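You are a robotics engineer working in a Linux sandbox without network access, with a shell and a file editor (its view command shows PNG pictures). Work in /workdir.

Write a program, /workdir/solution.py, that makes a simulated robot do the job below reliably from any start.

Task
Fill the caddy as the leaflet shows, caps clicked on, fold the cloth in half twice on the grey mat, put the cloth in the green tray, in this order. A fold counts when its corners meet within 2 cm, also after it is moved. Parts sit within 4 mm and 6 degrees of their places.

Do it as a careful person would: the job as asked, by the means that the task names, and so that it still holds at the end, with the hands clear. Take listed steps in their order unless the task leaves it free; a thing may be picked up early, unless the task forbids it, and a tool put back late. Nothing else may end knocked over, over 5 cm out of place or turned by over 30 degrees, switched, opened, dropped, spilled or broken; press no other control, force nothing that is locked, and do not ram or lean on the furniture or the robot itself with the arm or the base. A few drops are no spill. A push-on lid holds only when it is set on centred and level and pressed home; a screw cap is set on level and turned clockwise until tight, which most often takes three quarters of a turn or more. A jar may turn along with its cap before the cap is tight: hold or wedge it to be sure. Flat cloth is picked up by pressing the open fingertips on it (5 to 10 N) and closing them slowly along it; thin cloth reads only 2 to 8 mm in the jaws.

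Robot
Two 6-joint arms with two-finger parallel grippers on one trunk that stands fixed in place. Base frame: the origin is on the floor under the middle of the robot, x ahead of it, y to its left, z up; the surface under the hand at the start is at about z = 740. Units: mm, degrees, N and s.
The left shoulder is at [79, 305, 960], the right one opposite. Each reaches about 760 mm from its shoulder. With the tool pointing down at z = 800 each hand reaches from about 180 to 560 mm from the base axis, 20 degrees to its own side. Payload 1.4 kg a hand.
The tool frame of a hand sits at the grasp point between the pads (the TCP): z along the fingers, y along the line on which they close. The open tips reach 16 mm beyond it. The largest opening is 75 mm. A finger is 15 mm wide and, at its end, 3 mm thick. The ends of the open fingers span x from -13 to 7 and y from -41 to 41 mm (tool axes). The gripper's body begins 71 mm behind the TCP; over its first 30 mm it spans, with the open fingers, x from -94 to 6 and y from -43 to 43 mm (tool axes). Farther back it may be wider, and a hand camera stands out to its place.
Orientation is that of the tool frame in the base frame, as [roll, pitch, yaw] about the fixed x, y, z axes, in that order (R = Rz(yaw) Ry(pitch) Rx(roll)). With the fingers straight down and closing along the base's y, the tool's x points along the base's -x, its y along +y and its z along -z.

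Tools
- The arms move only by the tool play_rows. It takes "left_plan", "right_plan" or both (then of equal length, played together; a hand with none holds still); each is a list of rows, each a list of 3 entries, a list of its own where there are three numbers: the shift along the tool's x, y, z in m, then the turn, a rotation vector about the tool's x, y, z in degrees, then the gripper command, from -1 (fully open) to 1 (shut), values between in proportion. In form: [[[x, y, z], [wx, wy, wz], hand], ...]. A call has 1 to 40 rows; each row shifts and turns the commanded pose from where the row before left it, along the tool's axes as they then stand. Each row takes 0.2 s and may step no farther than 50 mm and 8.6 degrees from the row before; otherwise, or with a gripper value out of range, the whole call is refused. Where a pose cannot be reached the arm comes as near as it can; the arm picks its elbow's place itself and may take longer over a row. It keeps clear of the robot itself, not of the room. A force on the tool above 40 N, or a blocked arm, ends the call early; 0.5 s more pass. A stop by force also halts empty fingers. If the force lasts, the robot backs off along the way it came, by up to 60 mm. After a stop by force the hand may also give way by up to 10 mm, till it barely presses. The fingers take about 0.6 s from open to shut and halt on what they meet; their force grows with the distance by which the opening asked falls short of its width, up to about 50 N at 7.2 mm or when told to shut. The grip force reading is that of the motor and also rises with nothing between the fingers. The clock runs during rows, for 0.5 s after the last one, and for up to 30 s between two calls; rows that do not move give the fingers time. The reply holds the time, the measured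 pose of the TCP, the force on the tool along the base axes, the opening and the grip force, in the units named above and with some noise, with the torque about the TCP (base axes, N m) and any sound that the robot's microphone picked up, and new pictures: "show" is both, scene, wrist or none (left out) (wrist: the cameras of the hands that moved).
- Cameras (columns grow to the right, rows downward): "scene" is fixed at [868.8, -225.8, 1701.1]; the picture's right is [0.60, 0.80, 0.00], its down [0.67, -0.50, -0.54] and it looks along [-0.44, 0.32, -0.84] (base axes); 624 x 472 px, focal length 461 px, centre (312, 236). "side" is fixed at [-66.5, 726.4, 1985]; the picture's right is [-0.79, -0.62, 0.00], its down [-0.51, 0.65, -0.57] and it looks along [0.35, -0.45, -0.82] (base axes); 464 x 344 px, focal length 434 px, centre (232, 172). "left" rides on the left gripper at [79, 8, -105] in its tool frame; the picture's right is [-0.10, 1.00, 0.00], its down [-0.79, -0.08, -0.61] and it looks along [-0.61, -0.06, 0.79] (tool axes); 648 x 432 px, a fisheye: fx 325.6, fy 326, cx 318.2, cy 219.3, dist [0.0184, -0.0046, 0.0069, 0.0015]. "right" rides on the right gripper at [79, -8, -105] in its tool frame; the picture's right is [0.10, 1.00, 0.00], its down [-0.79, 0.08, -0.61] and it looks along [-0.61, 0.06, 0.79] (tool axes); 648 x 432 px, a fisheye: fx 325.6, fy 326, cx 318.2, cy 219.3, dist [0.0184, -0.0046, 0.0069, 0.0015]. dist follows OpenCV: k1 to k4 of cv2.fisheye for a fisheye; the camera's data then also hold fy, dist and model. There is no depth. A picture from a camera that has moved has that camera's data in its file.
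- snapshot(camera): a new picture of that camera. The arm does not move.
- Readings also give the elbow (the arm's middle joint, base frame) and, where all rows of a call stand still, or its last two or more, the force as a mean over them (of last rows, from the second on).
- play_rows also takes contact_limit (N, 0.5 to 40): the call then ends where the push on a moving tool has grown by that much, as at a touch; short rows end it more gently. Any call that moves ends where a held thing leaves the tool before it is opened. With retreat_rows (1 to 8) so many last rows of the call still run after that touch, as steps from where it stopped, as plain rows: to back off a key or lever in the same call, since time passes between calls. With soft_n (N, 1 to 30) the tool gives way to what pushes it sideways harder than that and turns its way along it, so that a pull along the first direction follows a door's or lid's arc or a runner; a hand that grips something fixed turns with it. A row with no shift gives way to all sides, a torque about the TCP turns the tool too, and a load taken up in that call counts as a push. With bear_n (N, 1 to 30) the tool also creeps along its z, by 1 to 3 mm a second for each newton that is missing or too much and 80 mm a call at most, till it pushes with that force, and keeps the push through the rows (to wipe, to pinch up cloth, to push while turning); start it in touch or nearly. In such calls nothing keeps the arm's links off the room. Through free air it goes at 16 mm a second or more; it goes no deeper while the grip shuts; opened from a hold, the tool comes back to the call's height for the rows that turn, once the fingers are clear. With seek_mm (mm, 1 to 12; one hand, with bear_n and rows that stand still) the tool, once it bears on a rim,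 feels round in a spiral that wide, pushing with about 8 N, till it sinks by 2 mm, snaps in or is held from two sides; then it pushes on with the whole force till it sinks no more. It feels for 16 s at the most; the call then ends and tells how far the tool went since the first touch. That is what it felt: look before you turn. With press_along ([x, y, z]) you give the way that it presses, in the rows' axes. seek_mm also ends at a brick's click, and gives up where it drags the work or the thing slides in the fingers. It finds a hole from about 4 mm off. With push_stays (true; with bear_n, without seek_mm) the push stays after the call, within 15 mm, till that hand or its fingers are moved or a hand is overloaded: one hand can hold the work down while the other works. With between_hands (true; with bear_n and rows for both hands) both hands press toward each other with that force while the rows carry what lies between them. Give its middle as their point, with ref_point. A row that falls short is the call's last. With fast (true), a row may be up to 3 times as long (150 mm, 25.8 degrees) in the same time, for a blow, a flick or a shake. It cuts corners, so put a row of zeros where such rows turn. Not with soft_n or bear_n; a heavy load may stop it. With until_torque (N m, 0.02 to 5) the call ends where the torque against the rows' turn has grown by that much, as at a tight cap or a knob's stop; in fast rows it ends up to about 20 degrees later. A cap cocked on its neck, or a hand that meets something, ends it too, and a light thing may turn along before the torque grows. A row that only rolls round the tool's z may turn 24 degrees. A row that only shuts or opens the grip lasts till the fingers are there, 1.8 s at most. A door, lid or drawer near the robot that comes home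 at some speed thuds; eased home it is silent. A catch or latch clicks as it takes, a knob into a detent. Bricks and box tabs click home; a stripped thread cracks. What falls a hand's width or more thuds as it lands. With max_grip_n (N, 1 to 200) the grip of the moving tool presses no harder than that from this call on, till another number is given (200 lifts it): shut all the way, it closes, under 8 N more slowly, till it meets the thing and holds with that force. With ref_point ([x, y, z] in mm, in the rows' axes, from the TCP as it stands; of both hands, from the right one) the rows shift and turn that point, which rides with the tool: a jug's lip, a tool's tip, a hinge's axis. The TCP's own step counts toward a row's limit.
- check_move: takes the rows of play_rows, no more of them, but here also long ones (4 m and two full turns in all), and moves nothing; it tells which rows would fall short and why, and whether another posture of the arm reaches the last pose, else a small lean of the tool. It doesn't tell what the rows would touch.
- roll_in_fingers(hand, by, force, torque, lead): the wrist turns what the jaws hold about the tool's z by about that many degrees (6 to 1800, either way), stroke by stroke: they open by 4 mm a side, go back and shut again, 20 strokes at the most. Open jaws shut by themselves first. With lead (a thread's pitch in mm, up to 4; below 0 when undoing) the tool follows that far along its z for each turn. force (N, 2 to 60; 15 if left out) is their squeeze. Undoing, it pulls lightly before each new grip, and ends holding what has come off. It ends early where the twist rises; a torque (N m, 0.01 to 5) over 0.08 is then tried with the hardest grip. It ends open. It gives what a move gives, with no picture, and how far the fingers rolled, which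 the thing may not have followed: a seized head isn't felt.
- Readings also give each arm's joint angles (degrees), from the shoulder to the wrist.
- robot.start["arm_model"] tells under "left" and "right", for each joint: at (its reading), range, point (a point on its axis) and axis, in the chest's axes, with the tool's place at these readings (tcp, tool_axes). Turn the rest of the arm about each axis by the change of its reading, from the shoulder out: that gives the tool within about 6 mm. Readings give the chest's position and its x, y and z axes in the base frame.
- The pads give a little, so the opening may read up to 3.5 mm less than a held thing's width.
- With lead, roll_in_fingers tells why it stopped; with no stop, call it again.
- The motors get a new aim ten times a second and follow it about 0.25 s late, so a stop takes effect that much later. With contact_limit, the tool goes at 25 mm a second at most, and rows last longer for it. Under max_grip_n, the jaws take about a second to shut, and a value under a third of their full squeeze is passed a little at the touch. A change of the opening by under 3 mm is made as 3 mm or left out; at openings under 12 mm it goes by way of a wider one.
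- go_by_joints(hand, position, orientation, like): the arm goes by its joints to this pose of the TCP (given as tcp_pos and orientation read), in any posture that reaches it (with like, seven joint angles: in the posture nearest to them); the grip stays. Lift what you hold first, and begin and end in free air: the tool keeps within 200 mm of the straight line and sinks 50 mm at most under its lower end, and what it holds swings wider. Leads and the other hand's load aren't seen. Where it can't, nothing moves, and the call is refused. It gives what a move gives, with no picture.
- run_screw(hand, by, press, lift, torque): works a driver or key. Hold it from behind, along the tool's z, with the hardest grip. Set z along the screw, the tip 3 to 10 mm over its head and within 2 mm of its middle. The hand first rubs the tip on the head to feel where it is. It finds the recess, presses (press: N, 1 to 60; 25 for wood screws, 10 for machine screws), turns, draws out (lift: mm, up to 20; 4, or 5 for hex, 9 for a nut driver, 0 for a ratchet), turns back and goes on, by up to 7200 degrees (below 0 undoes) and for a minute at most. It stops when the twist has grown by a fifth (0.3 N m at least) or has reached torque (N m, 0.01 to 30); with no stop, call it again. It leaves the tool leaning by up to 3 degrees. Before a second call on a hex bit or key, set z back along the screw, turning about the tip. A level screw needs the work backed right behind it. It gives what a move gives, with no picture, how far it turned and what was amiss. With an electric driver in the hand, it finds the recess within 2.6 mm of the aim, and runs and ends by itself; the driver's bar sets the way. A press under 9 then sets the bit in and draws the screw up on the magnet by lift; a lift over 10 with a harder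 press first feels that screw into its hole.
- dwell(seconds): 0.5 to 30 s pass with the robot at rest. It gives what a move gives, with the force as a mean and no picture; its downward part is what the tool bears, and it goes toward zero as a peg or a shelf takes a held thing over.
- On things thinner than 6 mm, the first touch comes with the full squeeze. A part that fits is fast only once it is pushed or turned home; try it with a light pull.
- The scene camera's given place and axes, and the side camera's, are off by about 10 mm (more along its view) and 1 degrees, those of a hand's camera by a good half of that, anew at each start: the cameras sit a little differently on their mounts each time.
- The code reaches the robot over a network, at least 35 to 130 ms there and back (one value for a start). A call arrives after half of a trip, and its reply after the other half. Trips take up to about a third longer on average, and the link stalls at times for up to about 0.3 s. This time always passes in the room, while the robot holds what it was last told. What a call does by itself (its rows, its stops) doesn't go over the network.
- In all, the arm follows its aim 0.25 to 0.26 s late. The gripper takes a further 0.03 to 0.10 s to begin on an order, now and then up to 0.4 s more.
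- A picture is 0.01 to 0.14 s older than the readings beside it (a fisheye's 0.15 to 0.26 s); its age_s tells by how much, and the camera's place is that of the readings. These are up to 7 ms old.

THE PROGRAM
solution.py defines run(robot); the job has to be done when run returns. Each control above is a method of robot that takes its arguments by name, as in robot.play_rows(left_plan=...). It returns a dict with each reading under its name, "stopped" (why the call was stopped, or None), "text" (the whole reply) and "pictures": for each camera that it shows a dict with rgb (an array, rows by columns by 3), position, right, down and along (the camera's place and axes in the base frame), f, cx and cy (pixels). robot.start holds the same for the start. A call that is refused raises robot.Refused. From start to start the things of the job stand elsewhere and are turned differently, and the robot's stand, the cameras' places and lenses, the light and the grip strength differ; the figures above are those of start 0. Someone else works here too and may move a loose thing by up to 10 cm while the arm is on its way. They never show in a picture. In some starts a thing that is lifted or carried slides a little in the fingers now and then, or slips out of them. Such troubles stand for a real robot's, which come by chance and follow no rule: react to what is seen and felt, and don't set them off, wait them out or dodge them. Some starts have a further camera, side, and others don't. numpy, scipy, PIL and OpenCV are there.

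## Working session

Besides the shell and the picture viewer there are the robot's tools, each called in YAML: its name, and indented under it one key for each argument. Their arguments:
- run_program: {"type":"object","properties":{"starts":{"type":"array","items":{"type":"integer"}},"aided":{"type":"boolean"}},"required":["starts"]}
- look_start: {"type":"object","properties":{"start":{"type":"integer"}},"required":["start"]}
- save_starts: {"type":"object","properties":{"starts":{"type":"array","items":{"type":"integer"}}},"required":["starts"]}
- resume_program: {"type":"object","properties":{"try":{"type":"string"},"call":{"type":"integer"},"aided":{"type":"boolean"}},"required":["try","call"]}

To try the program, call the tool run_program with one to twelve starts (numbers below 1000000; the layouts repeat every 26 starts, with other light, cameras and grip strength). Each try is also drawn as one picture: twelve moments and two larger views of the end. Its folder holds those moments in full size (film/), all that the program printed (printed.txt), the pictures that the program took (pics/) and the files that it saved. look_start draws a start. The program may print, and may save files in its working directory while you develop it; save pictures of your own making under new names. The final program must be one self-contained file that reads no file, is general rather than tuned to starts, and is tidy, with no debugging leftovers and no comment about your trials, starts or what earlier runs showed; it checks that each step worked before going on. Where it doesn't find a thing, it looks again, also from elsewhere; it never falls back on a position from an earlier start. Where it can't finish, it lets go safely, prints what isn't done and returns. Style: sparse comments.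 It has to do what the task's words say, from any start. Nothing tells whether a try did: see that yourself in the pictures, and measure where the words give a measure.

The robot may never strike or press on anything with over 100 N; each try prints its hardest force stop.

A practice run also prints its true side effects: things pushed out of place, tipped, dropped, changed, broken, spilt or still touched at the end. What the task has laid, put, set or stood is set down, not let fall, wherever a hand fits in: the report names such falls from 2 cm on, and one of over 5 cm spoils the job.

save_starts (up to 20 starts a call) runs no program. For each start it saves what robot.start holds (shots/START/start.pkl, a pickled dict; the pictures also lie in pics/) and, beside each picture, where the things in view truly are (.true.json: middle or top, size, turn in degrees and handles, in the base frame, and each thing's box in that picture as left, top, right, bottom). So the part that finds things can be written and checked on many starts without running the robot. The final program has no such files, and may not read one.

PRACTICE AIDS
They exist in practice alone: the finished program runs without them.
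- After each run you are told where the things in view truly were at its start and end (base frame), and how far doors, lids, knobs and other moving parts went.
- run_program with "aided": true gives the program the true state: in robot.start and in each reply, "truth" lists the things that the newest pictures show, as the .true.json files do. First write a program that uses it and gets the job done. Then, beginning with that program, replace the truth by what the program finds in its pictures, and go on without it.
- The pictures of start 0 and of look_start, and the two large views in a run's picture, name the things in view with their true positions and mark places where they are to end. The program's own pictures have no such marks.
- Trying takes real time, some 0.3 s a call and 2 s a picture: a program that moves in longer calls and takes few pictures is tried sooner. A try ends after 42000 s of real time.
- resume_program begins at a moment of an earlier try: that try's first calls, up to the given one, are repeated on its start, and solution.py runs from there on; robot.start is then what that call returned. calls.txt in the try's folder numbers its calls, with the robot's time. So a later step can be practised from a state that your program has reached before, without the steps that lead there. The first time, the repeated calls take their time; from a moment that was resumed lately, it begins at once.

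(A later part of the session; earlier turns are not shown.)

View /workdir/tmp/a.png

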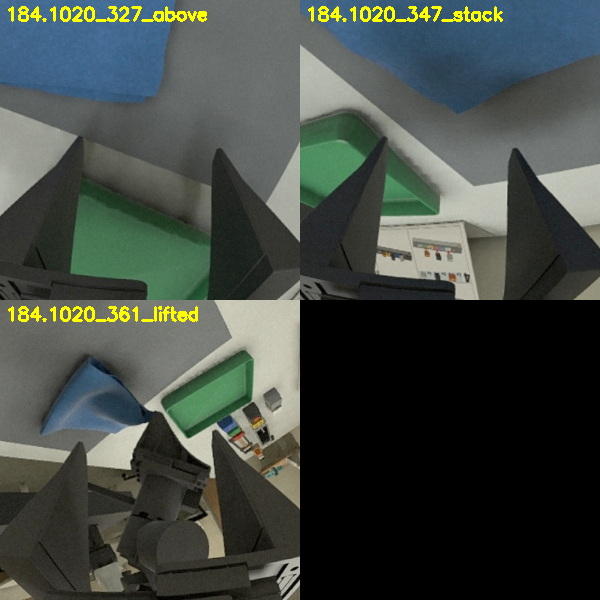

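```bash
cd /workdir && cat > tmp/e.py <<'E'
from ed import *
sub('src/m_cloth.py',"PEEL = [(-178, 80, 50, 40), (-130, 98, 52, 5), (-66, 68, 46, -35), (-20, 20, 26, -45)]","PEEL = [(-178, 80, 50, 40), (-130, 95, 55, 5), (-70, 55, 80, -35), (-40, 25, 72, -45), (-15, 10, 40, -45)]")
E
PYTHONPATH=. python3 tmp/e.py; grep -n "^PEEL" src/m_cloth.py
cat > t163.py <<'E'
import glob,re,sys,numpy as np
rows=[]
for d in sorted(glob.glob('runs/1[6-9][0-9]_start*')):
    try: L=[re.sub(r' +',' ',l).strip() for l in open(d+'/out.txt',errors='ignore')]
    except: continue
    g=[l for l in L if l.startswith('gripped')]; f=[l for l in L if l.startswith('freed')]; s=[l for l in L if l.startswith('stack')]
    if not g or not f or 'SPREAD' not in s[0]: continue
    def uv(l):
        if 'SPREAD' not in l: return 'LOST'
        P=[np.array(p.split(','),float) for p in l.split('|')[1:4]];m=re.search(r'SPREAD (\d+) xy (\d+)',l)
        return '|'.join('%d,%d'%(round((p[0]-p[1])*.707),round((p[0]+p[1])*.707)) for p in P)+' S'+m[1]
    rows.append((d[5:],uv(s[0]),uv(g[-1]),uv(f[-1])))
print(len(rows))
for r in rows:
    if r[3]=='LOST' or int(r[3].split('S')[1])>34: print(*r)
E
python3 t163.py
```

```text
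3:PEEL = [(-178, 80, 50, 40), (-130, 95, 55, 5), (-70, 55, 80, -35), (-40, 25, 72, -45), (-15, 10, 40, -45)]
85
163_start53 8,-12|-5,1|-4,-1 S24 -1,0|-11,8|-25,10 S42 -1,12|-7,14|-17,16 S38
163_start55 12,-2|-2,9|-7,3 S21 16,-1|-2,1|-10,0 S28 106,6|3,-3|81,8 S108
164_start49 4,-16|-3,8|-4,1 S27 5,-1|-18,15|-12,-4 S33 8,0|-9,23|0,10 S36
164_start59 1,-8|-5,13|-4,1 S24 1,1|-16,1|-10,0 S27 1,0|-16,4|-10,6 S35
166_start84 -11,0|-4,-7|-7,4 S12 -13,-1|-4,1|-12,2 S13 -53,-9|-1,-7|-52,-4 S54
182_start125 12,-18|-8,27|-18,21 S52 12,-1|-6,23|-25,18 S42 13,3|-8,23|-18,21 S37
184_start1020 6,-6|-6,-6|4,4 S16 1,1|-13,7|3,0 S17 LOST
```

```bash
cd /workdir && cat > t164.py <<'E'
import glob,re,sys,numpy as np
rows=[]
for d in sorted(glob.glob('runs/1[7-9][0-9]_start*')):
    try: L=[re.sub(r' +',' ',l).strip() for l in open(d+'/out.txt',errors='ignore')]
    except: continue
    g=[l for l in L if l.startswith('gripped')]; f=[l for l in L if l.startswith('freed')]; s=[l for l in L if l.startswith('stack')]; dn=[l for l in L if l.startswith('down')]
    e=[l for l in L if l.startswith('STOW')]
    if not g or not f or 'SPREAD' not in s[0]: continue
    def uv(l):
        if 'SPREAD' not in l: return 'LOST'
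        P=[np.array(p.split(','),float) for p in l.split('|')[1:4]];m=re.search(r'SPREAD (\d+) xy (\d+)',l)
        return '|'.join('%d,%d'%(round((p[0]-p[1])*.707),round((p[0]+p[1])*.707)) for p in P)+' S'+m[1]
    m=re.search(r'err (\S+),(\S+)',s[-1]);u=(float(m[1])-float(m[2]))*.707
    rows.append((round(u,1),d[5:].replace('_start','.'),len(s),uv(s[0]),g[-1].split()[-1],dn[-1].split()[-1],uv(dn[-1]),uv(e[-1]).split()[-1] if e else '-'))
for r in sorted(rows)[::-1][:26]: print(*r)
print(np.percentile([r[0] for r in rows],[5,25,50,75,95]))
E
python3 t164.py
```

```text
3.4 184.1017 1 3,6|-8,-8|0,6 S19 2.2 2.2 1,0|-6,0|-6,1 S12 S8
3.3 184.1024 1 0,6|1,-2|-3,3 S12 2.1 2.1 3,0|0,0|-4,0 S7 S11
3.3 182.124 1 4,-11|1,14|-6,-1 S26 3.2 3.2 1,1|4,1|-18,0 S32 S21
3.2 184.1020 1 6,-6|-6,-6|4,4 S16 3.0 2.7 LOST -
3.2 182.128 1 -1,6|4,-2|-4,4 S20 2.1 2.1 -2,1|1,0|-11,1 S18 S19
3.0 184.1023 1 0,1|-6,-6|-1,4 S13 3.0 2.8 2,1|-8,1|1,0 S10 S12
3.0 184.1015 1 10,-13|-2,4|-2,4 S21 2.5 2.3 5,1|-4,0|-11,0 S20 S16
3.0 178.1017 1 6,3|5,-6|-4,3 S13 2.9 2.7 1,-1|3,-1|-13,-1 S23 S28
3.0 171.1008 1 6,-4|-4,6|-5,-1 S14 2.2 2.2 11,-1|-4,0|-1,0 S16 S20
2.9 182.125 1 12,-18|-8,27|-18,21 S52 2.2 2.0 6,2|-13,21|-30,18 S40 S39
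2.6 184.1014 1 -4,2|-2,-8|-3,3 S14 2.0 2.0 -8,-1|2,-1|-6,-1 S10 S10
2.5 184.1025 1 -1,6|-6,-10|0,4 S20 2.3 2.3 -6,-1|-6,0|-11,0 S23 S18
2.5 184.1022 1 4,5|-1,0|1,2 S9 2.7 2.4 2,1|-1,1|1,1 S5 S13
2.5 182.130 1 1,0|-1,-5|2,2 S9 2.4 2.4 -2,1|-2,1|-4,1 S8 S16
2.5 171.1010 1 8,-11|2,-4|-3,-4 S15 3.1 3.1 2,1|1,0|-7,1 S14 S31
2.5 171.1009 1 1,3|2,-9|-4,3 S14 2.7 2.7 4,-1|3,-1|-6,0 S16 S18
2.3 171.1006 1 -1,-3|4,-8|-4,2 S13 2.1 2.1 -8,0|0,0|-12,1 S19 S14
2.3 171.1005 1 4,7|1,-1|-4,2 S11 3.0 2.1 -2,1|-1,0|-9,1 S16 S16
2.2 178.1012 1 5,5|-1,6|-6,4 S17 2.1 2.1 1,1|-2,1|-2,1 S8 S15
2.2 178.1011 1 5,4|0,-1|-5,2 S17 2.9 2.7 3,0|0,0|0,0 S6 S19
2.1 182.129 1 6,-13|-1,1|-11,0 S22 3.1 2.3 3,0|-1,1|-19,1 S24 S22
2.1 182.126 1 4,-6|-8,4|-3,1 S23 3.2 2.2 -17,1|-4,0|-8,1 S27 S13
2.1 182.122 1 -1,11|-1,-4|-4,3 S14 2.6 2.6 -5,-1|-1,1|-11,0 S20 S10
2.0 171.1003 1 -1,1|-2,-2|-1,3 S10 2.8 2.8 0,0|-1,1|-1,1 S4 S13
1.6 178.1016 1 1,2|-2,-2|-1,4 S9 2.3 1.9 -1,-1|-3,0|-1,0 S4 S8
1.3 178.1018 1 -4,2|0,0|-3,3 S12 2.7 2.3 1,1|-1,1|-1,1 S3 S9
[-1.68  0.45  2.1   2.55  3.29]
```

```bash
cd /workdir && cat tmp/V.py | head -20; cat tmp/variants; ./var.sh none "[dict()]" dbg cdbg cgo; cat t162.py | head -40
```

```text
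V1=[(-178,80,50,40),(-130,95,55,5),(-70,55,80,-35),(-40,25,72,-45),(-15,10,40,-45)]
V3=[(-190,40,70,30),(-130,45,100,0),(-70,35,90,-25),(-40,20,68,-40),(-15,10,38,-45)]
print({tuple(range(1000,1100,2)):dict(peel=V1,n=1),tuple(range(1001,1100,2)):dict(peel=V3,n=3)})
{(1000, 1002, 1004, 1006, 1008, 1010, 1012, 1014, 1016, 1018, 1020, 1022, 1024, 1026, 1028, 1030, 1032, 1034, 1036, 1038, 1040, 1042, 1044, 1046, 1048, 1050, 1052, 1054, 1056, 1058, 1060, 1062, 1064, 1066, 1068, 1070, 1072, 1074, 1076, 1078, 1080, 1082, 1084, 1086, 1088, 1090, 1092, 1094, 1096, 1098): {'peel': [(-178, 80, 50, 40), (-130, 95, 55, 5), (-70, 55, 80, -35), (-40, 25, 72, -45), (-15, 10, 40, -45)], 'n': 1}, (1001, 1003, 1005, 1007, 1009, 1011, 1013, 1015, 1017, 1019, 1021, 1023, 1025, 1027, 1029, 1031, 1033, 1035, 1037, 1039, 1041, 1043, 1045, 1047, 1049, 1051, 1053, 1055, 1057, 1059, 1061, 1063, 1065, 1067, 1069, 1071, 1073, 1075, 1077, 1079, 1081, 1083, 1085, 1087, 1089, 1091, 1093, 1095, 1097, 1099): {'peel': [(-190, 40, 70, 30), (-130, 45, 100, 0), (-70, 35, 90, -25), (-40, 20, 68, -40), (-15, 10, 38, -45)], 'n': 3}}
import sys,glob,re,numpy as np
def uv(p): return '%3d,%3d,%2d'%(round((p[0]-p[1])*.707),round((p[0]+p[1])*.707),p[2])
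rows=[]
for r in sys.argv[1:]:
  for d in sorted(glob.glob(f'runs/{r}_start*')):
    s=int(d.split('start')[1].split('_')[0]); L=[re.sub(r' +',' ',l).strip() for l in open(d+'/out.txt',errors='ignore')]
    n=re.search(r"'n': '?(\w+)",' '.join(L[:3])); n=n[1] if n else ''
    P=lambda l:[np.array(p.split(','),float) for p in l.split('|')[1:4] if p.count(',')==2]
    i=[k for k,l in enumerate(L) if l.startswith('FOLD_ONCE')]
    if not i: continue
    f1=P(L[i[0]]); L=L[i[0]:]
    g=lambda t:[l for l in L if l.startswith(t)]
    if not g('FOLD_AGAIN') or 'SPREAD' not in g('FOLD_AGAIN')[0]: print('FAILED',d); continue
    laid=g('laid')[0]; ab=g('above')[0]; f2=g('FOLD_AGAIN')[0]; end=[l for l in L if 'SPREAD' in l][-1]
    S=lambda l:'%2s/%2s'%re.search(r'SPREAD (\d+) xy (\d+)',l).groups()
    ra=g('raised'); pin=g('pinch')[len(ra)-1].split()
    a=P(ab); dc1=P(laid)[1]-f1[1]
    rows.append(((n,int(S(f2)[3:])),'V'+n+' %s.%-4d L%-2d %s%d t%-2s F1 %3d,%3d|%3d,%3d r%3d,%3d,%3d dc1 %3d,%3d up %s F2 %s %s E %s'%(r,s,s%26,pin[1][0],len(ra),laid.split()[0][4:],*f1[0][:2],*f1[1][:2],*P(ra[-1])[0],*dc1[:2],'|'.join(map(uv,a)),'|'.join(map(uv,P(f2))),S(f2),S(end))))
for r in sorted(rows): print(r[1])
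```

run_program:
  starts: [1001,1003,1005,1007,1009,1011,1013,1015,1017,1019,1021,1023]
  aided: true

```text
start 1001: the program ran to its end; ended at 537 s after 256 calls; force stops 0; side effects: none; picture: runs/185_start1001/film.png
truly, at the start (base frame, mm): marker caddy middle [539.0, 350.0, 763.0], turned -90.0 degrees; black marker middle [373.0, 447.0, 755.0], turned -90.0 degrees; blue marker middle [373.0, 535.0, 755.0], turned -90.0 degrees; red marker middle [373.0, 405.0, 755.0], turned -90.0 degrees; green marker middle [373.0, 491.0, 755.0], turned -90.0 degrees; board eraser middle [590.0, 506.0, 755.0], turned 178.0 degrees; board spray bottle middle [324.0, 269.0, 798.0], turned -22.0 degrees; black marker cap middle [297.0, 352.0, 750.0], turned -135.0 degrees; blue marker cap middle [408.0, 255.0, 750.0], turned 131.0 degrees; red marker cap middle [680.0, 458.0, 750.0], turned -103.0 degrees; green marker cap middle [641.0, 355.0, 750.0], turned -53.0 degrees; cloth middle [471.0, 13.0, 744.0], its own corners [[302.0, 149.0, 743.0], [333.0, -155.0, 743.0], [639.0, -118.0, 743.0], [610.0, 169.0, 743.0]], 99% lying open; grey mat top [484.0, 45.0, 742.0], turned -90.0 degrees; tray top [588.0, -255.0, 744.0], turned -91.0 degrees
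truly, at the end (base frame, mm): marker caddy middle [539.0, 350.0, 763.0], turned -90.0 degrees; black marker middle [373.0, 447.0, 755.0], turned -90.0 degrees; blue marker middle [373.0, 535.0, 755.0], turned -90.0 degrees; red marker middle [373.0, 405.0, 755.0], turned -90.0 degrees; green marker middle [373.0, 491.0, 755.0], turned -90.0 degrees; board eraser middle [590.0, 506.0, 755.0], turned 178.0 degrees; board spray bottle middle [520.0, 288.0, 804.0], turned 5.0 degrees; black marker cap middle [297.0, 352.0, 750.0], turned -135.0 degrees; blue marker cap middle [408.0, 255.0, 750.0], turned 131.0 degrees; red marker cap middle [680.0, 458.0, 750.0], turned -103.0 degrees; green marker cap middle [641.0, 355.0, 750.0], turned -53.0 degrees; cloth middle [588.0, -276.0, 749.0], its own corners [[661.0, -345.0, 754.0], [661.0, -355.0, 748.0], [667.0, -333.0, 749.0], [653.0, -339.0, 760.0]], 26% lying open; grey mat top [484.0, 45.0, 742.0], turned -90.0 degrees; tray top [583.0, -262.0, 744.0], turned -93.0 degrees
calls 256 real 690

start 1003: the program ran to its end; ended at 453 s after 213 calls; force stops 0; side effects: none; picture: runs/185_start1003/film.png
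truly, at the start (base frame, mm): marker caddy middle [584.0, 212.0, 764.0], turned 44.0 degrees; black marker middle [373.0, 347.0, 755.0], turned -90.0 degrees; blue marker middle [373.0, 435.0, 755.0], turned -90.0 degrees; red marker middle [373.0, 305.0, 755.0], turned -90.0 degrees; green marker middle [373.0, 391.0, 755.0], turned -90.0 degrees; board eraser middle [639.0, 396.0, 755.0], turned -171.0 degrees; board spray bottle middle [513.0, 364.0, 798.0], turned -111.0 degrees; black marker cap middle [440.0, 250.0, 750.0], turned 77.0 degrees; blue marker cap middle [390.0, 174.0, 750.0], turned -156.0 degrees; red marker cap middle [291.0, 245.0, 750.0], turned 103.0 degrees; green marker cap middle [272.0, 350.0, 750.0], turned 65.0 degrees; cloth middle [450.0, -87.0, 744.0], its own corners [[284.0, 52.0, 743.0], [309.0, -252.0, 743.0], [616.0, -221.0, 743.0], [592.0, 67.0, 743.0]], 99% lying open; grey mat top [484.0, -55.0, 742.0], turned -90.0 degrees; tray top [641.0, -386.0, 744.0], turned -89.0 degrees
truly, at the end (base frame, mm): marker caddy middle [584.0, 212.0, 764.0], turned 44.0 degrees; black marker middle [373.0, 347.0, 755.0], turned -90.0 degrees; blue marker middle [373.0, 435.0, 755.0], turned -90.0 degrees; red marker middle [373.0, 305.0, 755.0], turned -90.0 degrees; green marker middle [373.0, 391.0, 755.0], turned -90.0 degrees; board eraser middle [639.0, 396.0, 755.0], turned -171.0 degrees; board spray bottle middle [513.0, 364.0, 798.0], turned -111.0 degrees; black marker cap middle [440.0, 250.0, 750.0], turned 77.0 degrees; blue marker cap middle [390.0, 174.0, 750.0], turned -156.0 degrees; red marker cap middle [291.0, 245.0, 750.0], turned 103.0 degrees; green marker cap middle [272.0, 350.0, 750.0], turned 65.0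 degrees; cloth middle [640.0, -405.0, 755.0], its own corners [[710.0, -472.0, 754.0], [707.0, -470.0, 749.0], [713.0, -471.0, 745.0], [712.0, -464.0, 752.0]], 24% lying open; grey mat top [484.0, -55.0, 742.0], turned -90.0 degrees; tray top [634.0, -389.0, 744.0], turned -90.0 degrees
calls 213 real 638

start 1005: the program ran to its end; ended at 363 s after 169 calls; force stops 0; side effects: none; picture: runs/185_start1005/film.png
truly, at the start (base frame, mm): marker caddy middle [545.0, 237.0, 763.0], turned -96.0 degrees; black marker middle [373.0, 347.0, 755.0], turned -90.0 degrees; blue marker middle [373.0, 435.0, 755.0], turned -90.0 degrees; red marker middle [373.0, 305.0, 755.0], turned -90.0 degrees; green marker middle [373.0, 391.0, 755.0], turned -90.0 degrees; board eraser middle [605.0, 419.0, 755.0], turned 142.0 degrees; board spray bottle middle [338.0, 228.0, 798.0], turned -17.0 degrees; black marker cap middle [270.0, 293.0, 750.0], turned 165.0 degrees; blue marker cap middle [417.0, 198.0, 750.0], turned 142.0 degrees; red marker cap middle [645.0, 216.0, 750.0], turned 117.0 degrees; green marker cap middle [354.0, 155.0, 751.0], turned 98.0 degrees; cloth middle [521.0, -68.0, 744.0], its own corners [[337.0, 46.0, 743.0], [405.0, -252.0, 743.0], [704.0, -178.0, 741.0], [640.0, 104.0, 743.0]], 99% lying open; grey mat top [484.0, -55.0, 742.0], turned -90.0 degrees; tray top [549.0, -382.0, 744.0], turned -86.0 degrees
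truly, at the end (base frame, mm): marker caddy middle [545.0, 237.0, 763.0], turned -96.0 degrees; black marker middle [373.0, 347.0, 755.0], turned -90.0 degrees; blue marker middle [373.0, 435.0, 755.0], turned -90.0 degrees; red marker middle [373.0, 305.0, 755.0], turned -90.0 degrees; green marker middle [373.0, 391.0, 755.0], turned -90.0 degrees; board eraser middle [605.0, 419.0, 755.0], turned 142.0 degrees; board spray bottle middle [338.0, 228.0, 798.0], turned -17.0 degrees; black marker cap middle [270.0, 293.0, 750.0], turned 165.0 degrees; blue marker cap middle [417.0, 198.0, 750.0], turned 142.0 degrees; red marker cap middle [645.0, 216.0, 750.0], turned 117.0 degrees; green marker cap middle [354.0, 155.0, 751.0], turned 98.0 degrees; cloth middle [547.0, -398.0, 750.0], its own corners [[622.0, -456.0, 755.0], [619.0, -460.0, 747.0], [631.0, -459.0, 755.0], [632.0, -455.0, 752.0]], 26% lying open; grey mat top [484.0, -55.0, 742.0], turned -90.0 degrees; tray top [549.0, -382.0, 744.0], turned -86.0 degrees
calls 169 real 575

start 1007: the program ran to its end; ended at 583 s after 277 calls; force stops 0; side effects: none; picture: runs/185_start1007/film.png
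truly, at the start (base frame, mm): marker caddy middle [594.0, 340.0, 763.0], turned 20.0 degrees; black marker middle [373.0, 397.0, 755.0], turned -90.0 degrees; blue marker middle [373.0, 485.0, 755.0], turned -90.0 degrees; red marker middle [373.0, 355.0, 755.0], turned -90.0 degrees; green marker middle [373.0, 441.0, 755.0], turned -90.0 degrees; board eraser middle [714.0, 474.0, 755.0], turned -168.0 degrees; board spray bottle middle [455.0, 248.0, 798.0], turned 80.0 degrees; black marker cap middle [329.0, 261.0, 750.0], turned -118.0 degrees; blue marker cap middle [257.0, 318.0, 750.0], turned -71.0 degrees; red marker cap middle [521.0, 462.0, 750.0], turned 68.0 degrees; green marker cap middle [276.0, 413.0, 750.0], turned -89.0 degrees; cloth middle [507.0, -25.0, 744.0], its own corners [[322.0, 87.0, 743.0], [393.0, -210.0, 743.0], [691.0, -132.0, 741.0], [624.0, 148.0, 743.0]], 99% lying open; grey mat top [484.0, -5.0, 742.0], turned -90.0 degrees; tray top [647.0, -322.0, 744.0], turned -82.0 degrees
truly, at the end (base frame, mm): marker caddy middle [594.0, 340.0, 763.0], turned 20.0 degrees; black marker middle [373.0, 397.0, 755.0], turned -90.0 degrees; blue marker middle [373.0, 485.0, 755.0], turned -90.0 degrees; red marker middle [373.0, 355.0, 755.0], turned -90.0 degrees; green marker middle [373.0, 441.0, 755.0], turned -90.0 degrees; board eraser middle [714.0, 474.0, 755.0], turned -168.0 degrees; board spray bottle middle [657.0, 342.0, 804.0], turned 92.0 degrees; black marker cap middle [329.0, 261.0, 750.0], turned -118.0 degrees; blue marker cap middle [257.0, 318.0, 750.0], turned -71.0 degrees; red marker cap middle [521.0, 462.0, 750.0], turned 68.0 degrees; green marker cap middle [276.0, 413.0, 750.0], turned -89.0 degrees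; cloth middle [641.0, -340.0, 749.0], its own corners [[726.0, -400.0, 756.0], [720.0, -399.0, 753.0], [726.0, -391.0, 753.0], [726.0, -397.0, 759.0]], 27% lying open; grey mat top [484.0, -5.0, 742.0], turned -90.0 degrees; tray top [638.0, -328.0, 744.0], turned -84.0 degrees
calls 277 real 763

start 1009: the program ran to its end; ended at 428 s after 192 calls; force stops 0; side effects: none; picture: runs/185_start1009/film.png
truly, at the start (base frame, mm): marker caddy middle [605.0, 261.0, 763.0], turned -141.0 degrees; black marker middle [373.0, 347.0, 755.0], turned -90.0 degrees; blue marker middle [373.0, 435.0, 755.0], turned -90.0 degrees; red marker middle [373.0, 305.0, 755.0], turned -90.0 degrees; green marker middle [373.0, 391.0, 755.0], turned -90.0 degrees; board eraser middle [635.0, 418.0, 755.0], turned -29.0 degrees; board spray bottle middle [365.0, 224.0, 798.0], turned 97.0 degrees; black marker cap middle [474.0, 282.0, 750.0], turned 130.0 degrees; blue marker cap middle [299.0, 168.0, 750.0], turned -164.0 degrees; red marker cap middle [459.0, 169.0, 750.0], turned 7.0 degrees; green marker cap middle [377.0, 165.0, 750.0], turned 116.0 degrees; cloth middle [524.0, -80.0, 744.0], its own corners [[355.0, 56.0, 743.0], [386.0, -248.0, 743.0], [692.0, -211.0, 741.0], [663.0, 76.0, 743.0]], 99% lying open; grey mat top [484.0, -55.0, 742.0], turned -90.0 degrees; tray top [708.0, -372.0, 744.0], turned -86.0 degrees
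truly, at the end (base frame, mm): marker caddy middle [605.0, 261.0, 763.0], turned -141.0 degrees; black marker middle [373.0, 347.0, 755.0], turned -90.0 degrees; blue marker middle [373.0, 435.0, 755.0], turned -90.0 degrees; red marker middle [373.0, 305.0, 755.0], turned -90.0 degrees; green marker middle [373.0, 391.0, 755.0], turned -90.0 degrees; board eraser middle [635.0, 418.0, 755.0], turned -29.0 degrees; board spray bottle middle [365.0, 224.0, 798.0], turned 97.0 degrees; black marker cap middle [474.0, 282.0, 750.0], turned 130.0 degrees; blue marker cap middle [299.0, 168.0, 750.0], turned -164.0 degrees; red marker cap middle [459.0, 169.0, 750.0], turned 7.0 degrees; green marker cap middle [377.0, 165.0, 750.0], turned 116.0 degrees; cloth middle [689.0, -385.0, 748.0], its own corners [[766.0, -451.0, 752.0], [762.0, -453.0, 750.0], [766.0, -452.0, 745.0], [765.0, -452.0, 753.0]], 26% lying open; grey mat top [484.0, -55.0, 742.0], turned -90.0 degrees; tray top [685.0, -381.0, 744.0], turned -87.0 degrees
calls 192 real 618

start 1011: the program ran to its end; ended at 398 s after 194 calls; force stops 0; side effects: none; picture: runs/185_start1011/film.png
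truly, at the start (base frame, mm): marker caddy middle [540.0, 184.0, 763.0], turned -91.0 degrees; black marker middle [373.0, 297.0, 755.0], turned -90.0 degrees; blue marker middle [373.0, 385.0, 755.0], turned -90.0 degrees; red marker middle [373.0, 255.0, 755.0], turned -90.0 degrees; green marker middle [373.0, 341.0, 755.0], turned -90.0 degrees; board eraser middle [633.0, 368.0, 755.0], turned -149.0 degrees; board spray bottle middle [518.0, 320.0, 798.0], turned -155.0 degrees; black marker cap middle [306.0, 106.0, 750.0], turned 169.0 degrees; blue marker cap middle [408.0, 153.0, 750.0], turned 133.0 degrees; red marker cap middle [688.0, 108.0, 750.0], turned 177.0 degrees; green marker cap middle [425.0, 99.0, 750.0], turned -174.0 degrees; cloth middle [439.0, -120.0, 744.0], its own corners [[269.0, 13.0, 741.0], [304.0, -290.0, 743.0], [609.0, -248.0, 743.0], [576.0, 38.0, 743.0]], 99% lying open; grey mat top [484.0, -105.0, 742.0], turned -90.0 degrees; tray top [595.0, -416.0, 744.0], turned -98.0 degrees
truly, at the end (base frame, mm): marker caddy middle [540.0, 184.0, 763.0], turned -91.0 degrees; black marker middle [373.0, 297.0, 755.0], turned -90.0 degrees; blue marker middle [373.0, 385.0, 755.0], turned -90.0 degrees; red marker middle [373.0, 255.0, 755.0], turned -90.0 degrees; green marker middle [373.0, 341.0, 755.0], turned -90.0 degrees; board eraser middle [633.0, 368.0, 755.0], turned -149.0 degrees; board spray bottle middle [518.0, 320.0, 798.0], turned -155.0 degrees; black marker cap middle [306.0, 106.0, 750.0], turned 169.0 degrees; blue marker cap middle [408.0, 153.0, 750.0], turned 133.0 degrees; red marker cap middle [688.0, 108.0, 750.0], turned 177.0 degrees; green marker cap middle [425.0, 99.0, 750.0], turned -174.0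 degrees; cloth middle [583.0, -427.0, 748.0], its own corners [[646.0, -507.0, 754.0], [644.0, -508.0, 753.0], [648.0, -510.0, 745.0], [640.0, -500.0, 754.0]], 26% lying open; grey mat top [484.0, -105.0, 742.0], turned -90.0 degrees; tray top [579.0, -417.0, 744.0], turned -99.0 degrees
calls 194 real 598

start 1013: the program ran to its end; ended at 420 s after 181 calls; force stops 0; side effects: none; picture: runs/185_start1013/film.png
truly, at the start (base frame, mm): marker caddy middle [531.0, 236.0, 763.0], turned -93.0 degrees; black marker middle [373.0, 347.0, 755.0], turned -90.0 degrees; blue marker middle [373.0, 435.0, 755.0], turned -90.0 degrees; red marker middle [373.0, 305.0, 755.0], turned -90.0 degrees; green marker middle [373.0, 391.0, 755.0], turned -90.0 degrees; board eraser middle [633.0, 394.0, 755.0], turned -176.0 degrees; board spray bottle middle [641.0, 237.0, 798.0], turned -132.0 degrees; black marker cap middle [423.0, 211.0, 750.0], turned -44.0 degrees; blue marker cap middle [662.0, 304.0, 750.0], turned 117.0 degrees; red marker cap middle [472.0, 390.0, 750.0], turned 93.0 degrees; green marker cap middle [269.0, 402.0, 750.0], turned 58.0 degrees; cloth middle [486.0, -24.0, 744.0], its own corners [[313.0, 106.0, 743.0], [355.0, -197.0, 743.0], [659.0, -149.0, 743.0], [619.0, 137.0, 743.0]], 99% lying open; grey mat top [484.0, -55.0, 742.0], turned -90.0 degrees; tray top [612.0, -365.0, 744.0], turned -86.0 degrees
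truly, at the end (base frame, mm): marker caddy middle [531.0, 236.0, 763.0], turned -93.0 degrees; black marker middle [373.0, 347.0, 755.0], turned -90.0 degrees; blue marker middle [373.0, 435.0, 755.0], turned -90.0 degrees; red marker middle [373.0, 305.0, 755.0], turned -90.0 degrees; green marker middle [373.0, 391.0, 755.0], turned -90.0 degrees; board eraser middle [633.0, 394.0, 755.0], turned -176.0 degrees; board spray bottle middle [641.0, 237.0, 798.0], turned -132.0 degrees; black marker cap middle [423.0, 211.0, 750.0], turned -44.0 degrees; blue marker cap middle [662.0, 304.0, 750.0], turned 117.0 degrees; red marker cap middle [472.0, 390.0, 750.0], turned 93.0 degrees; green marker cap middle [269.0, 402.0, 750.0], turned 58.0 degrees; cloth middle [602.0, -381.0, 751.0], its own corners [[686.0, -452.0, 756.0], [668.0, -442.0, 746.0], [667.0, -447.0, 745.0], [678.0, -432.0, 764.0]], 26% lying open; grey mat top [484.0, -55.0, 742.0], turned -90.0 degrees; tray top [594.0, -374.0, 744.0], turned -88.0 degrees
calls 181 real 654

start 1015: the program ran to its end; ended at 618 s after 284 calls; force stops 0; side effects: none; picture: runs/185_start1015/film.png
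truly, at the start (base frame, mm): marker caddy middle [689.0, 77.0, 763.0], turned -174.0 degrees; black marker middle [473.0, 147.0, 755.0], turned -90.0 degrees; blue marker middle [473.0, 235.0, 755.0], turned -90.0 degrees; red marker middle [473.0, 105.0, 755.0], turned -90.0 degrees; green marker middle [473.0, 191.0, 755.0], turned -90.0 degrees; board eraser middle [657.0, 225.0, 755.0], turned -103.0 degrees; board spray bottle middle [375.0, -120.0, 798.0], turned -109.0 degrees; black marker cap middle [454.0, 25.0, 750.0], turned 161.0 degrees; blue marker cap middle [392.0, -14.0, 750.0], turned -91.0 degrees; red marker cap middle [631.0, -65.0, 752.0], turned -139.0 degrees; green marker cap middle [362.0, 231.0, 750.0], turned 118.0 degrees; cloth middle [613.0, -254.0, 744.0], its own corners [[433.0, -133.0, 743.0], [491.0, -433.0, 743.0], [792.0, -370.0, 741.0], [738.0, -86.0, 743.0]], 99% lying open; grey mat top [584.0, -255.0, 742.0], turned -90.0 degrees; tray top [654.0, -588.0, 744.0], turned -84.0 degrees
truly, at the end (base frame, mm): marker caddy middle [689.0, 77.0, 763.0], turned -174.0 degrees; black marker middle [473.0, 147.0, 755.0], turned -90.0 degrees; blue marker middle [473.0, 235.0, 755.0], turned -90.0 degrees; red marker middle [473.0, 105.0, 755.0], turned -90.0 degrees; green marker middle [473.0, 191.0, 755.0], turned -90.0 degrees; board eraser middle [657.0, 225.0, 755.0], turned -103.0 degrees; board spray bottle middle [626.0, 92.0, 804.0], turned -113.0 degrees; black marker cap middle [454.0, 25.0, 750.0], turned 161.0 degrees; blue marker cap middle [392.0, -14.0, 750.0], turned -91.0 degrees; red marker cap middle [631.0, -65.0, 752.0], turned -139.0 degrees; green marker cap middle [362.0, 231.0, 750.0], turned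 118.0 degrees; cloth middle [630.0, -556.0, 760.0], its own corners [[708.0, -678.0, 762.0], [607.0, -616.0, 747.0], [593.0, -458.0, 743.0], [713.0, -659.0, 762.0]], 35% lying open; grey mat top [584.0, -255.0, 742.0], turned -90.0 degrees; tray top [632.0, -593.0, 744.0], turned -96.0 degrees
calls 284 real 822

start 1017: the program ran to its end; ended at 494 s after 240 calls; force stops 0; side effects: none; picture: runs/185_start1017/film.png
truly, at the start (base frame, mm): marker caddy middle [557.0, 248.0, 763.0], turned -171.0 degrees; black marker middle [373.0, 397.0, 755.0], turned -90.0 degrees; blue marker middle [373.0, 485.0, 755.0], turned -90.0 degrees; red marker middle [373.0, 355.0, 755.0], turned -90.0 degrees; green marker middle [373.0, 441.0, 755.0], turned -90.0 degrees; board eraser middle [669.0, 444.0, 755.0], turned 115.0 degrees; board spray bottle middle [512.0, 400.0, 798.0], turned -144.0 degrees; black marker cap middle [531.0, 483.0, 750.0], turned 92.0 degrees; blue marker cap middle [363.0, 272.0, 750.0], turned -70.0 degrees; red marker cap middle [464.0, 522.0, 750.0], turned -166.0 degrees; green marker cap middle [273.0, 469.0, 750.0], turned 80.0 degrees; cloth middle [473.0, -29.0, 744.0], its own corners [[293.0, 92.0, 743.0], [351.0, -208.0, 743.0], [652.0, -145.0, 743.0], [598.0, 139.0, 743.0]], 99% lying open; grey mat top [484.0, -5.0, 742.0], turned -90.0 degrees; tray top [680.0, -327.0, 744.0], turned -90.0 degrees
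truly, at the end (base frame, mm): marker caddy middle [557.0, 248.0, 763.0], turned -171.0 degrees; black marker middle [373.0, 397.0, 755.0], turned -90.0 degrees; blue marker middle [373.0, 485.0, 755.0], turned -90.0 degrees; red marker middle [373.0, 355.0, 755.0], turned -90.0 degrees; green marker middle [373.0, 441.0, 755.0], turned -90.0 degrees; board eraser middle [669.0, 444.0, 755.0], turned 115.0 degrees; board spray bottle middle [512.0, 400.0, 798.0], turned -144.0 degrees; black marker cap middle [531.0, 483.0, 750.0], turned 92.0 degrees; blue marker cap middle [363.0, 272.0, 750.0], turned -70.0 degrees; red marker cap middle [464.0, 522.0, 750.0], turned -166.0 degrees; green marker cap middle [273.0, 469.0, 750.0], turned 80.0 degrees; cloth middle [670.0, -339.0, 753.0], its own corners [[737.0, -406.0, 747.0], [733.0, -412.0, 747.0], [742.0, -413.0, 745.0], [739.0, -402.0, 751.0]], 24% lying open; grey mat top [484.0, -5.0, 742.0], turned -90.0 degrees; tray top [664.0, -331.0, 744.0], turned -91.0 degrees
calls 240 real 654

start 1019: the program ran to its end; ended at 420 s after 201 calls; force stops 0; side effects: none; picture: runs/185_start1019/film.png
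truly, at the start (base frame, mm): marker caddy middle [531.0, 163.0, 764.0], turned -99.0 degrees; black marker middle [323.0, 297.0, 755.0], turned -90.0 degrees; blue marker middle [323.0, 385.0, 755.0], turned -90.0 degrees; red marker middle [323.0, 255.0, 755.0], turned -90.0 degrees; green marker middle [323.0, 341.0, 755.0], turned -90.0 degrees; board eraser middle [517.0, 336.0, 755.0], turned -20.0 degrees; board spray bottle middle [419.0, 202.0, 798.0], turned -156.0 degrees; black marker cap middle [343.0, 101.0, 751.0], turned 99.0 degrees; blue marker cap middle [231.0, 158.0, 750.0], turned -84.0 degrees; red marker cap middle [426.0, 338.0, 750.0], turned -93.0 degrees; green marker cap middle [353.0, 176.0, 750.0], turned -27.0 degrees; cloth middle [416.0, -91.0, 744.0], its own corners [[245.0, 42.0, 743.0], [282.0, -262.0, 743.0], [587.0, -219.0, 743.0], [552.0, 67.0, 746.0]], 99% lying open; grey mat top [434.0, -105.0, 742.0], turned -90.0 degrees; tray top [625.0, -400.0, 744.0], turned -85.0 degrees
truly, at the end (base frame, mm): marker caddy middle [531.0, 163.0, 764.0], turned -99.0 degrees; black marker middle [323.0, 297.0, 755.0], turned -90.0 degrees; blue marker middle [323.0, 385.0, 755.0], turned -90.0 degrees; red marker middle [323.0, 255.0, 755.0], turned -90.0 degrees; green marker middle [323.0, 341.0, 755.0], turned -90.0 degrees; board eraser middle [517.0, 336.0, 755.0], turned -20.0 degrees; board spray bottle middle [419.0, 202.0, 798.0], turned -156.0 degrees; black marker cap middle [343.0, 101.0, 751.0], turned 99.0 degrees; blue marker cap middle [231.0, 158.0, 750.0], turned -84.0 degrees; red marker cap middle [426.0, 338.0, 750.0], turned -93.0 degrees; green marker cap middle [353.0, 176.0, 750.0], turned -27.0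 degrees; cloth middle [626.0, -426.0, 748.0], its own corners [[705.0, -489.0, 753.0], [702.0, -491.0, 752.0], [705.0, -490.0, 745.0], [707.0, -488.0, 754.0]], 27% lying open; grey mat top [434.0, -105.0, 742.0], turned -90.0 degrees; tray top [618.0, -409.0, 744.0], turned -87.0 degrees
calls 201 real 634

start 1021: the program ran to its end; ended at 462 s after 209 calls; force stops 0; side effects: none; picture: runs/185_start1021/film.png
truly, at the start (base frame, mm): marker caddy middle [600.0, 240.0, 763.0], turned -34.0 degrees; black marker middle [373.0, 347.0, 755.0], turned -90.0 degrees; blue marker middle [373.0, 435.0, 755.0], turned -90.0 degrees; red marker middle [373.0, 305.0, 755.0], turned -90.0 degrees; green marker middle [373.0, 391.0, 755.0], turned -90.0 degrees; board eraser middle [492.0, 425.0, 755.0], turned 103.0 degrees; board spray bottle middle [419.0, 254.0, 798.0], turned -165.0 degrees; black marker cap middle [304.0, 213.0, 750.0], turned -160.0 degrees; blue marker cap middle [267.0, 444.0, 750.0], turned -97.0 degrees; red marker cap middle [596.0, 382.0, 750.0], turned 16.0 degrees; green marker cap middle [416.0, 181.0, 750.0], turned -50.0 degrees; cloth middle [500.0, -75.0, 744.0], its own corners [[331.0, 61.0, 743.0], [363.0, -243.0, 743.0], [669.0, -206.0, 743.0], [639.0, 81.0, 743.0]], 99% lying open; grey mat top [484.0, -55.0, 742.0], turned -90.0 degrees; tray top [533.0, -362.0, 744.0], turned -83.0 degrees
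truly, at the end (base frame, mm): marker caddy middle [600.0, 240.0, 763.0], turned -34.0 degrees; black marker middle [373.0, 347.0, 755.0], turned -90.0 degrees; blue marker middle [373.0, 435.0, 755.0], turned -90.0 degrees; red marker middle [373.0, 305.0, 755.0], turned -90.0 degrees; green marker middle [373.0, 391.0, 755.0], turned -90.0 degrees; board eraser middle [492.0, 425.0, 755.0], turned 103.0 degrees; board spray bottle middle [419.0, 254.0, 798.0], turned -165.0 degrees; black marker cap middle [304.0, 213.0, 750.0], turned -160.0 degrees; blue marker cap middle [267.0, 444.0, 750.0], turned -97.0 degrees; red marker cap middle [596.0, 382.0, 750.0], turned 16.0 degrees; green marker cap middle [416.0, 181.0, 750.0], turned -50.0 degrees; cloth middle [542.0, -379.0, 748.0], its own corners [[622.0, -443.0, 751.0], [618.0, -442.0, 748.0], [620.0, -443.0, 745.0], [622.0, -442.0, 752.0]], 26% lying open; grey mat top [484.0, -55.0, 742.0], turned -90.0 degrees; tray top [534.0, -366.0, 744.0], turned -85.0 degrees
calls 209 real 611

start 1023: the program ran to its end; ended at 470 s after 217 calls; force stops 0; side effects: none; picture: runs/185_start1023/film.png
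truly, at the start (base frame, mm): marker caddy middle [582.0, 322.0, 763.0], turned 65.0 degrees; black marker middle [373.0, 397.0, 755.0], turned -90.0 degrees; blue marker middle [373.0, 485.0, 755.0], turned -90.0 degrees; red marker middle [373.0, 355.0, 755.0], turned -90.0 degrees; green marker middle [373.0, 441.0, 755.0], turned -90.0 degrees; board eraser middle [562.0, 470.0, 755.0], turned -5.0 degrees; board spray bottle middle [333.0, 272.0, 798.0], turned -104.0 degrees; black marker cap middle [276.0, 460.0, 750.0], turned 119.0 degrees; blue marker cap middle [436.0, 239.0, 750.0], turned 45.0 degrees; red marker cap middle [266.0, 327.0, 750.0], turned -142.0 degrees; green marker cap middle [263.0, 205.0, 750.0], turned -49.0 degrees; cloth middle [459.0, -14.0, 744.0], its own corners [[303.0, 136.0, 743.0], [307.0, -169.0, 743.0], [615.0, -159.0, 743.0], [611.0, 129.0, 743.0]], 100% lying open; grey mat top [484.0, -5.0, 742.0], turned -90.0 degrees; tray top [659.0, -333.0, 744.0], turned -99.0 degrees
truly, at the end (base frame, mm): marker caddy middle [582.0, 322.0, 763.0], turned 65.0 degrees; black marker middle [373.0, 397.0, 755.0], turned -90.0 degrees; blue marker middle [373.0, 485.0, 755.0], turned -90.0 degrees; red marker middle [373.0, 355.0, 755.0], turned -90.0 degrees; green marker middle [373.0, 441.0, 755.0], turned -90.0 degrees; board eraser middle [562.0, 470.0, 755.0], turned -5.0 degrees; board spray bottle middle [333.0, 272.0, 798.0], turned -104.0 degrees; black marker cap middle [276.0, 460.0, 750.0], turned 119.0 degrees; blue marker cap middle [436.0, 239.0, 750.0], turned 45.0 degrees; red marker cap middle [266.0, 327.0, 750.0], turned -142.0 degrees; green marker cap middle [263.0, 205.0, 750.0], turned -49.0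 degrees; cloth middle [645.0, -335.0, 750.0], its own corners [[706.0, -421.0, 759.0], [706.0, -405.0, 746.0], [705.0, -411.0, 745.0], [711.0, -411.0, 752.0]], 27% lying open; grey mat top [484.0, -5.0, 742.0], turned -90.0 degrees; tray top [642.0, -331.0, 744.0], turned -98.0 degrees
calls 217 real 669
```

```bash
cd /workdir && python3 t162.py 185; ./uv.sh 185 gripped down freed patted STOW | cut -c1-260; ./lg.sh 185_start1015 'FOLD_AGAIN' 30 260 | fold -w 220
```

```text
V 185.1019 L5  r1 t6  F1  -6, -8|-10,  2 r  0, -1,  1 dc1   1,  1 up -16,  1, 4| -7, -4, 8|-28,  2, 7 F2  -2,  2, 5| -4, -4, 4| -4,  3, 8  9/ 7 E  9/ 6
V 185.1007 L19 l1 t15 F1  -6, -8| -9,  0 r  0, -2, -1 dc1  -1,  1 up  -6, -4, 6| -4, -6, 4|-28, -2, 8 F2   2,  1, 1| -4, -6, 1| -1,  3, 6 11/ 9 E 10/10
V 185.1021 L7  l1 t21 F1  -6, -7|-12,  2 r  0, -1,  0 dc1   4,  2 up -13,  4, 5| -7, -4, 6|-25,  2, 9 F2  -1,  4, 5| -5, -5, 3| -3,  4, 9 11/ 9 E  7/ 4
V 185.1003 L15 l1 t24 F1  -8,-11|-13,  0 r  1, -2,  0 dc1   2, -1 up  -6,  0, 4| -5, -8, 4|-22,  1,11 F2  -2,  1, 2| -5, -8, 2| -4,  4, 7 13/12 E 10/ 8
V 185.1017 L3  l1 t21 F1 -10,-13|-12,  0 r  1, -1,  1 dc1   2,  3 up -11, -1, 3| -9, -5, 2|-28, -2,10 F2  -6, -1, 3| -8, -6, 2| -5,  5, 9 14/12 E 13/12
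V 185.1009 L21 l1 t24 F1  -7,-10|-12,  2 r  1, -2,  0 dc1   1,  1 up -16,  2, 5| -8, -6, 7|-27,  0,10 F2  -4,  5, 4| -4, -8, 4| -3,  3,10 13/13 E  8/ 4
V 185.1001 L13 l1 t13 F1  -5, -9|-12,  0 r  2, -4,  0 dc1   2,  2 up -20,  3, 3| -8, -6, 9|-27, -1,10 F2  -2,  8, 5|  1, -6, 9| -6,  4,10 14/14 E 23/23
V 185.1005 L17 l2 t24 F1 -12,-10|-15,  1 r -1, -1,  1 dc1   2,  4 up  -8, -6, 3|-13, -6, 2|-11, -6, 5 F2  -8, -6, 3|-13, -6, 2| -5,  1, 3 15/15 E 15/14
V 185.1023 L9  l1 t21 F1  -7, -7|-11,  0 r  0,  0,  1 dc1  12, 13 up  -1, -4, 0| -6,  9, 2|-21, -3, 9 F2   6,  1, 0| -6, 10, 2| -2,  5, 9 15/15 E 21/16
V 185.1011 L23 r2 t6  F1 -10, -8|-12,  2 r -1,  2, 12 dc1   0,  0 up  -8,  4, 5| -6, -6, 6|-21, -5,16 F2  -6,  4, 5| -6, -7, 6|-17, -4,16 24/17 E 16/13
V 185.1015 L1  r2 t9  F1 -10, -6|-11,  5 r  4, -5, 18 dc1   8,  9 up  -4, -1, 5| -8,  8, 5|-18, -1,17 F2  12, 13, 1| -6,  8, 2| -3,  8,22 26/18 E 249/248
V 185.1013 L25 l2 t26 F1  -6, -9|-10,  0 r  6, -9, 18 dc1  11, 15 up   9, -5, 0| -6, 10, 2|-16,  2,26 F2   8,  3, 0| -5, 13, 2|-11, 15,22 32/23 E 27/22
1001: F1 -5,-9|-12,0 gripped -5,-1,26|2,-1,1|-28,-1,34 S44/30 down -13,1,23|1,0,2|-36,8,24 S44/38 freed -6,0,18|2,-6,-7|-18,4,24 S38/23 patted 0,-6,17|8,-15,-1|-10,-6,19 S29/21 STOW 5,-12,5|12,-19,-1|-5,-15,11 S23/23
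1003: F1 -8,-11|-13,0 gripped -1,0,2|-6,1,1|-5,1,5 S7/6 down -1,0,2|-7,0,0|-7,0,4 S8/6 freed -2,-4,9|-5,-4,4|-7,3,7 S10/8 STOW -1,-3,9|-4,-4,4|-6,4,7 S10/8
1005: F1 -12,-10|-15,1 gripped -13,2,2|-16,3,1|-8,1,1 S16/16 down -14,0,0|-15,-1,-1|-8,0,1 S15/15 freed -8,-4,0|-8,-9,-8|-2,4,-3 S15/14 STOW -8,-4,0|-8,-9,-8|-2,4,-3 S15/14
1007: F1 -6,-8|-9,0 gripped 3,0,3|-4,1,1|-1,1,5 S7/6 down 1,0,8|-4,-1,2|-3,0,9 S9/6 freed 3,-6,11|0,-7,1|2,-2,11 S13/7 patted 7,-7,3|1,-11,0|6,-5,5 S11/11 STOW 8,-5,3|4,-9,0|5,-4,6 S10/10
1009: F1 -7,-10|-12,2 gripped -4,1,2|-6,1,1|-2,1,3 S6/6 down -4,1,2|-6,-1,0|-2,1,3 S6/6 freed 1,3,7|-3,-3,4|2,4,11 S12/8 patted 1,4,4|-2,-4,3|4,4,7 S10/9 STOW -1,1,7|-1,-4,5|-1,-1,8 S8/4
1011: F1 -10,-8|-12,2 gripped -7,0,4|-6,0,2|-18,1,13 S23/18 down -8,1,2|-7,0,1|-21,0,7 S22/21 freed -4,2,9|-4,-1,8|-13,0,9 S16/13 STOW -4,1,9|-4,-1,8|-13,0,9 S16/13
1013: F1 -6,-9|-10,0 gripped 12,-2,10|-4,0,1|-10,0,16 S23/22 down 16,4,14|-3,6,1|-8,5,15 S24/24 freed 17,10,11|-3,6,1|-4,19,19 S27/22 STOW 16,11,11|-3,4,1|-4,18,19 S27/22
1015: F1 -10,-6|-11,5 gripped -1,2,21|-6,1,0|-8,0,22 S24/8 down 189,-119,27|90,-168,4|180,-122,26 S225/224 freed 202,-116,16|90,-167,4|184,-119,23 S233/233 STOW 245,40,19|155,-36,4|228,52,19 S249/248
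1017: F1 -10,-13|-12,-0 gripped -8,1,2|-11,2,1|-6,1,2 S11/11 down -8,0,0|-11,-1,0|-7,0,1 S11/11 freed -7,-1,6|-7,-3,2|-7,3,7 S10/8 STOW -9,1,2|-6,-6,2|-11,5,6 S13/12
1019: F1 -6,-8|-10,2 gripped -1,0,2|-5,1,1|-3,0,3 S5/5 down -3,0,2|-5,1,1|-4,0,4 S6/5 freed -1,1,12|-1,-1,5|0,3,14 S14/4 STOW -1,1,8|-1,-3,7|0,3,9 S9/6
1021: F1 -6,-7|-12,2 gripped -1,0,2|-6,1,2|-2,1,4 S7/6 down -1,1,3|-6,1,1|-3,1,4 S6/6 freed 1,1,7|-2,-1,4|2,2,9 S9/5 STOW 1,1,6|-2,-1,3|1,2,7 S7/4
1023: F1 -7,-7|-11,0 gripped 8,-1,13|-6,1,1|2,1,13 S18/14 down 4,1,16|-6,1,1|-2,2,14 S18/10 freed 8,-3,17|-4,4,2|4,4,10 S20/14 STOW 8,-6,14|-4,5,1|4,4,7 S21/16
FOLD_AGAIN 218 c3 -2,-166, 23| 18, 1, 1| 2, 10, 2| 4, 8, 22| SPREAD 26 xy 18 top 24 42.4 75.0 ;checkpoint 218 fold-again; refit tray 1.00 moved [-2.1 1 0.5] err [-1.9 0.2 1.4]; JUMP 226 tray [654 -588 744] [477 -575 744]
; JUMP 226 green tray [654 -588 755] [477 -575 755]; refit tray 0.89 moved [-1.2 -0.3 -0.1] err [0.6 1.5 1.4]; tray tilt 20 [14 -5] 11 -> -14 (-14);stack 233 c3 -2,-166, 23| 18, 1, 1| 2, 10, 2| 4, 8, 22| SPREAD 26 xy 18 
top 24 42.4 69.9 err 2.7,-1.6 8.8,-5.8; pin [29 5] [38 10]; pinch right tilt 26 z -1.9 -1.5 -> -1.7 inner slid -33.4 opening 5.1;gripped 242 c3 -14,-167, 23| 1, 2, 21| -4, 5, 0| -6, 6, 22| SPREAD 24 xy 8 top 27 42.4 5.1 
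;lifted 246 c3 -35,-147, 88| -4, 6, 19| -5, 6, -2| -12, 10, 18| SPREAD 24 xy 16 top 89 75.0 5.1 ; blue 0.00 21; drape skew -34 tilt 42;down 249 c3 93,-403, 27| 49,-218, 27| -55,-182, 4| 41,-214, 26| SPREAD 225 xy 224 top
 74 75.0 2.9 ;freed 251 c3 97,-405, 24| 61,-225, 16| -54,-182, 4| 46,-214, 23| SPREAD 233 xy 233 top 74 75.0 27.9 ;aslant 257 c3 97,-405, 24| 61,-225, 16| -54,-182, 4| 46,-214, 23| SPREAD 233 xy 233 top 74 75.0 74.9 ; he
ight 13 lag 15 -12 [-1 3 15 22];above 260 c3 97,-405, 24| 61,-225, 16| -54,-182, 4| 46,-214, 23| SPREAD 233 xy 233 top 74 75.0 74.9 ; c23 [172 -148] outmost [186 -146] top [165 -153] [164 -145]; JUMP 266 tray [475 -575 7
44] [628 -592 744]; JUMP 266 green tray [475 -575 755] [628 -592 755]; refit tray 0.73 moved [-1.8 1.7 0.3] err [-0.4 7.8 1.7]; tray tilt 9 [-24 2] -14 -> -3 (11); refit tray 0.89 moved [-1.4 -14.3 -0.1] err [-0.2 1.5 1.
6]; tray tilt 15 [-20 -5] -3 -> -1 (11); refit tray 0.83 moved [-0.7 -0.8 0.4] err [-0.9 0.7 2];STOW 284 c3 273,-325, 20| 202,-145, 19| 84,-135, 4| 198,-125, 19| SPREAD 249 xy 248 top 68 75.0 74.9 ;checkpoint 284 stow;
```

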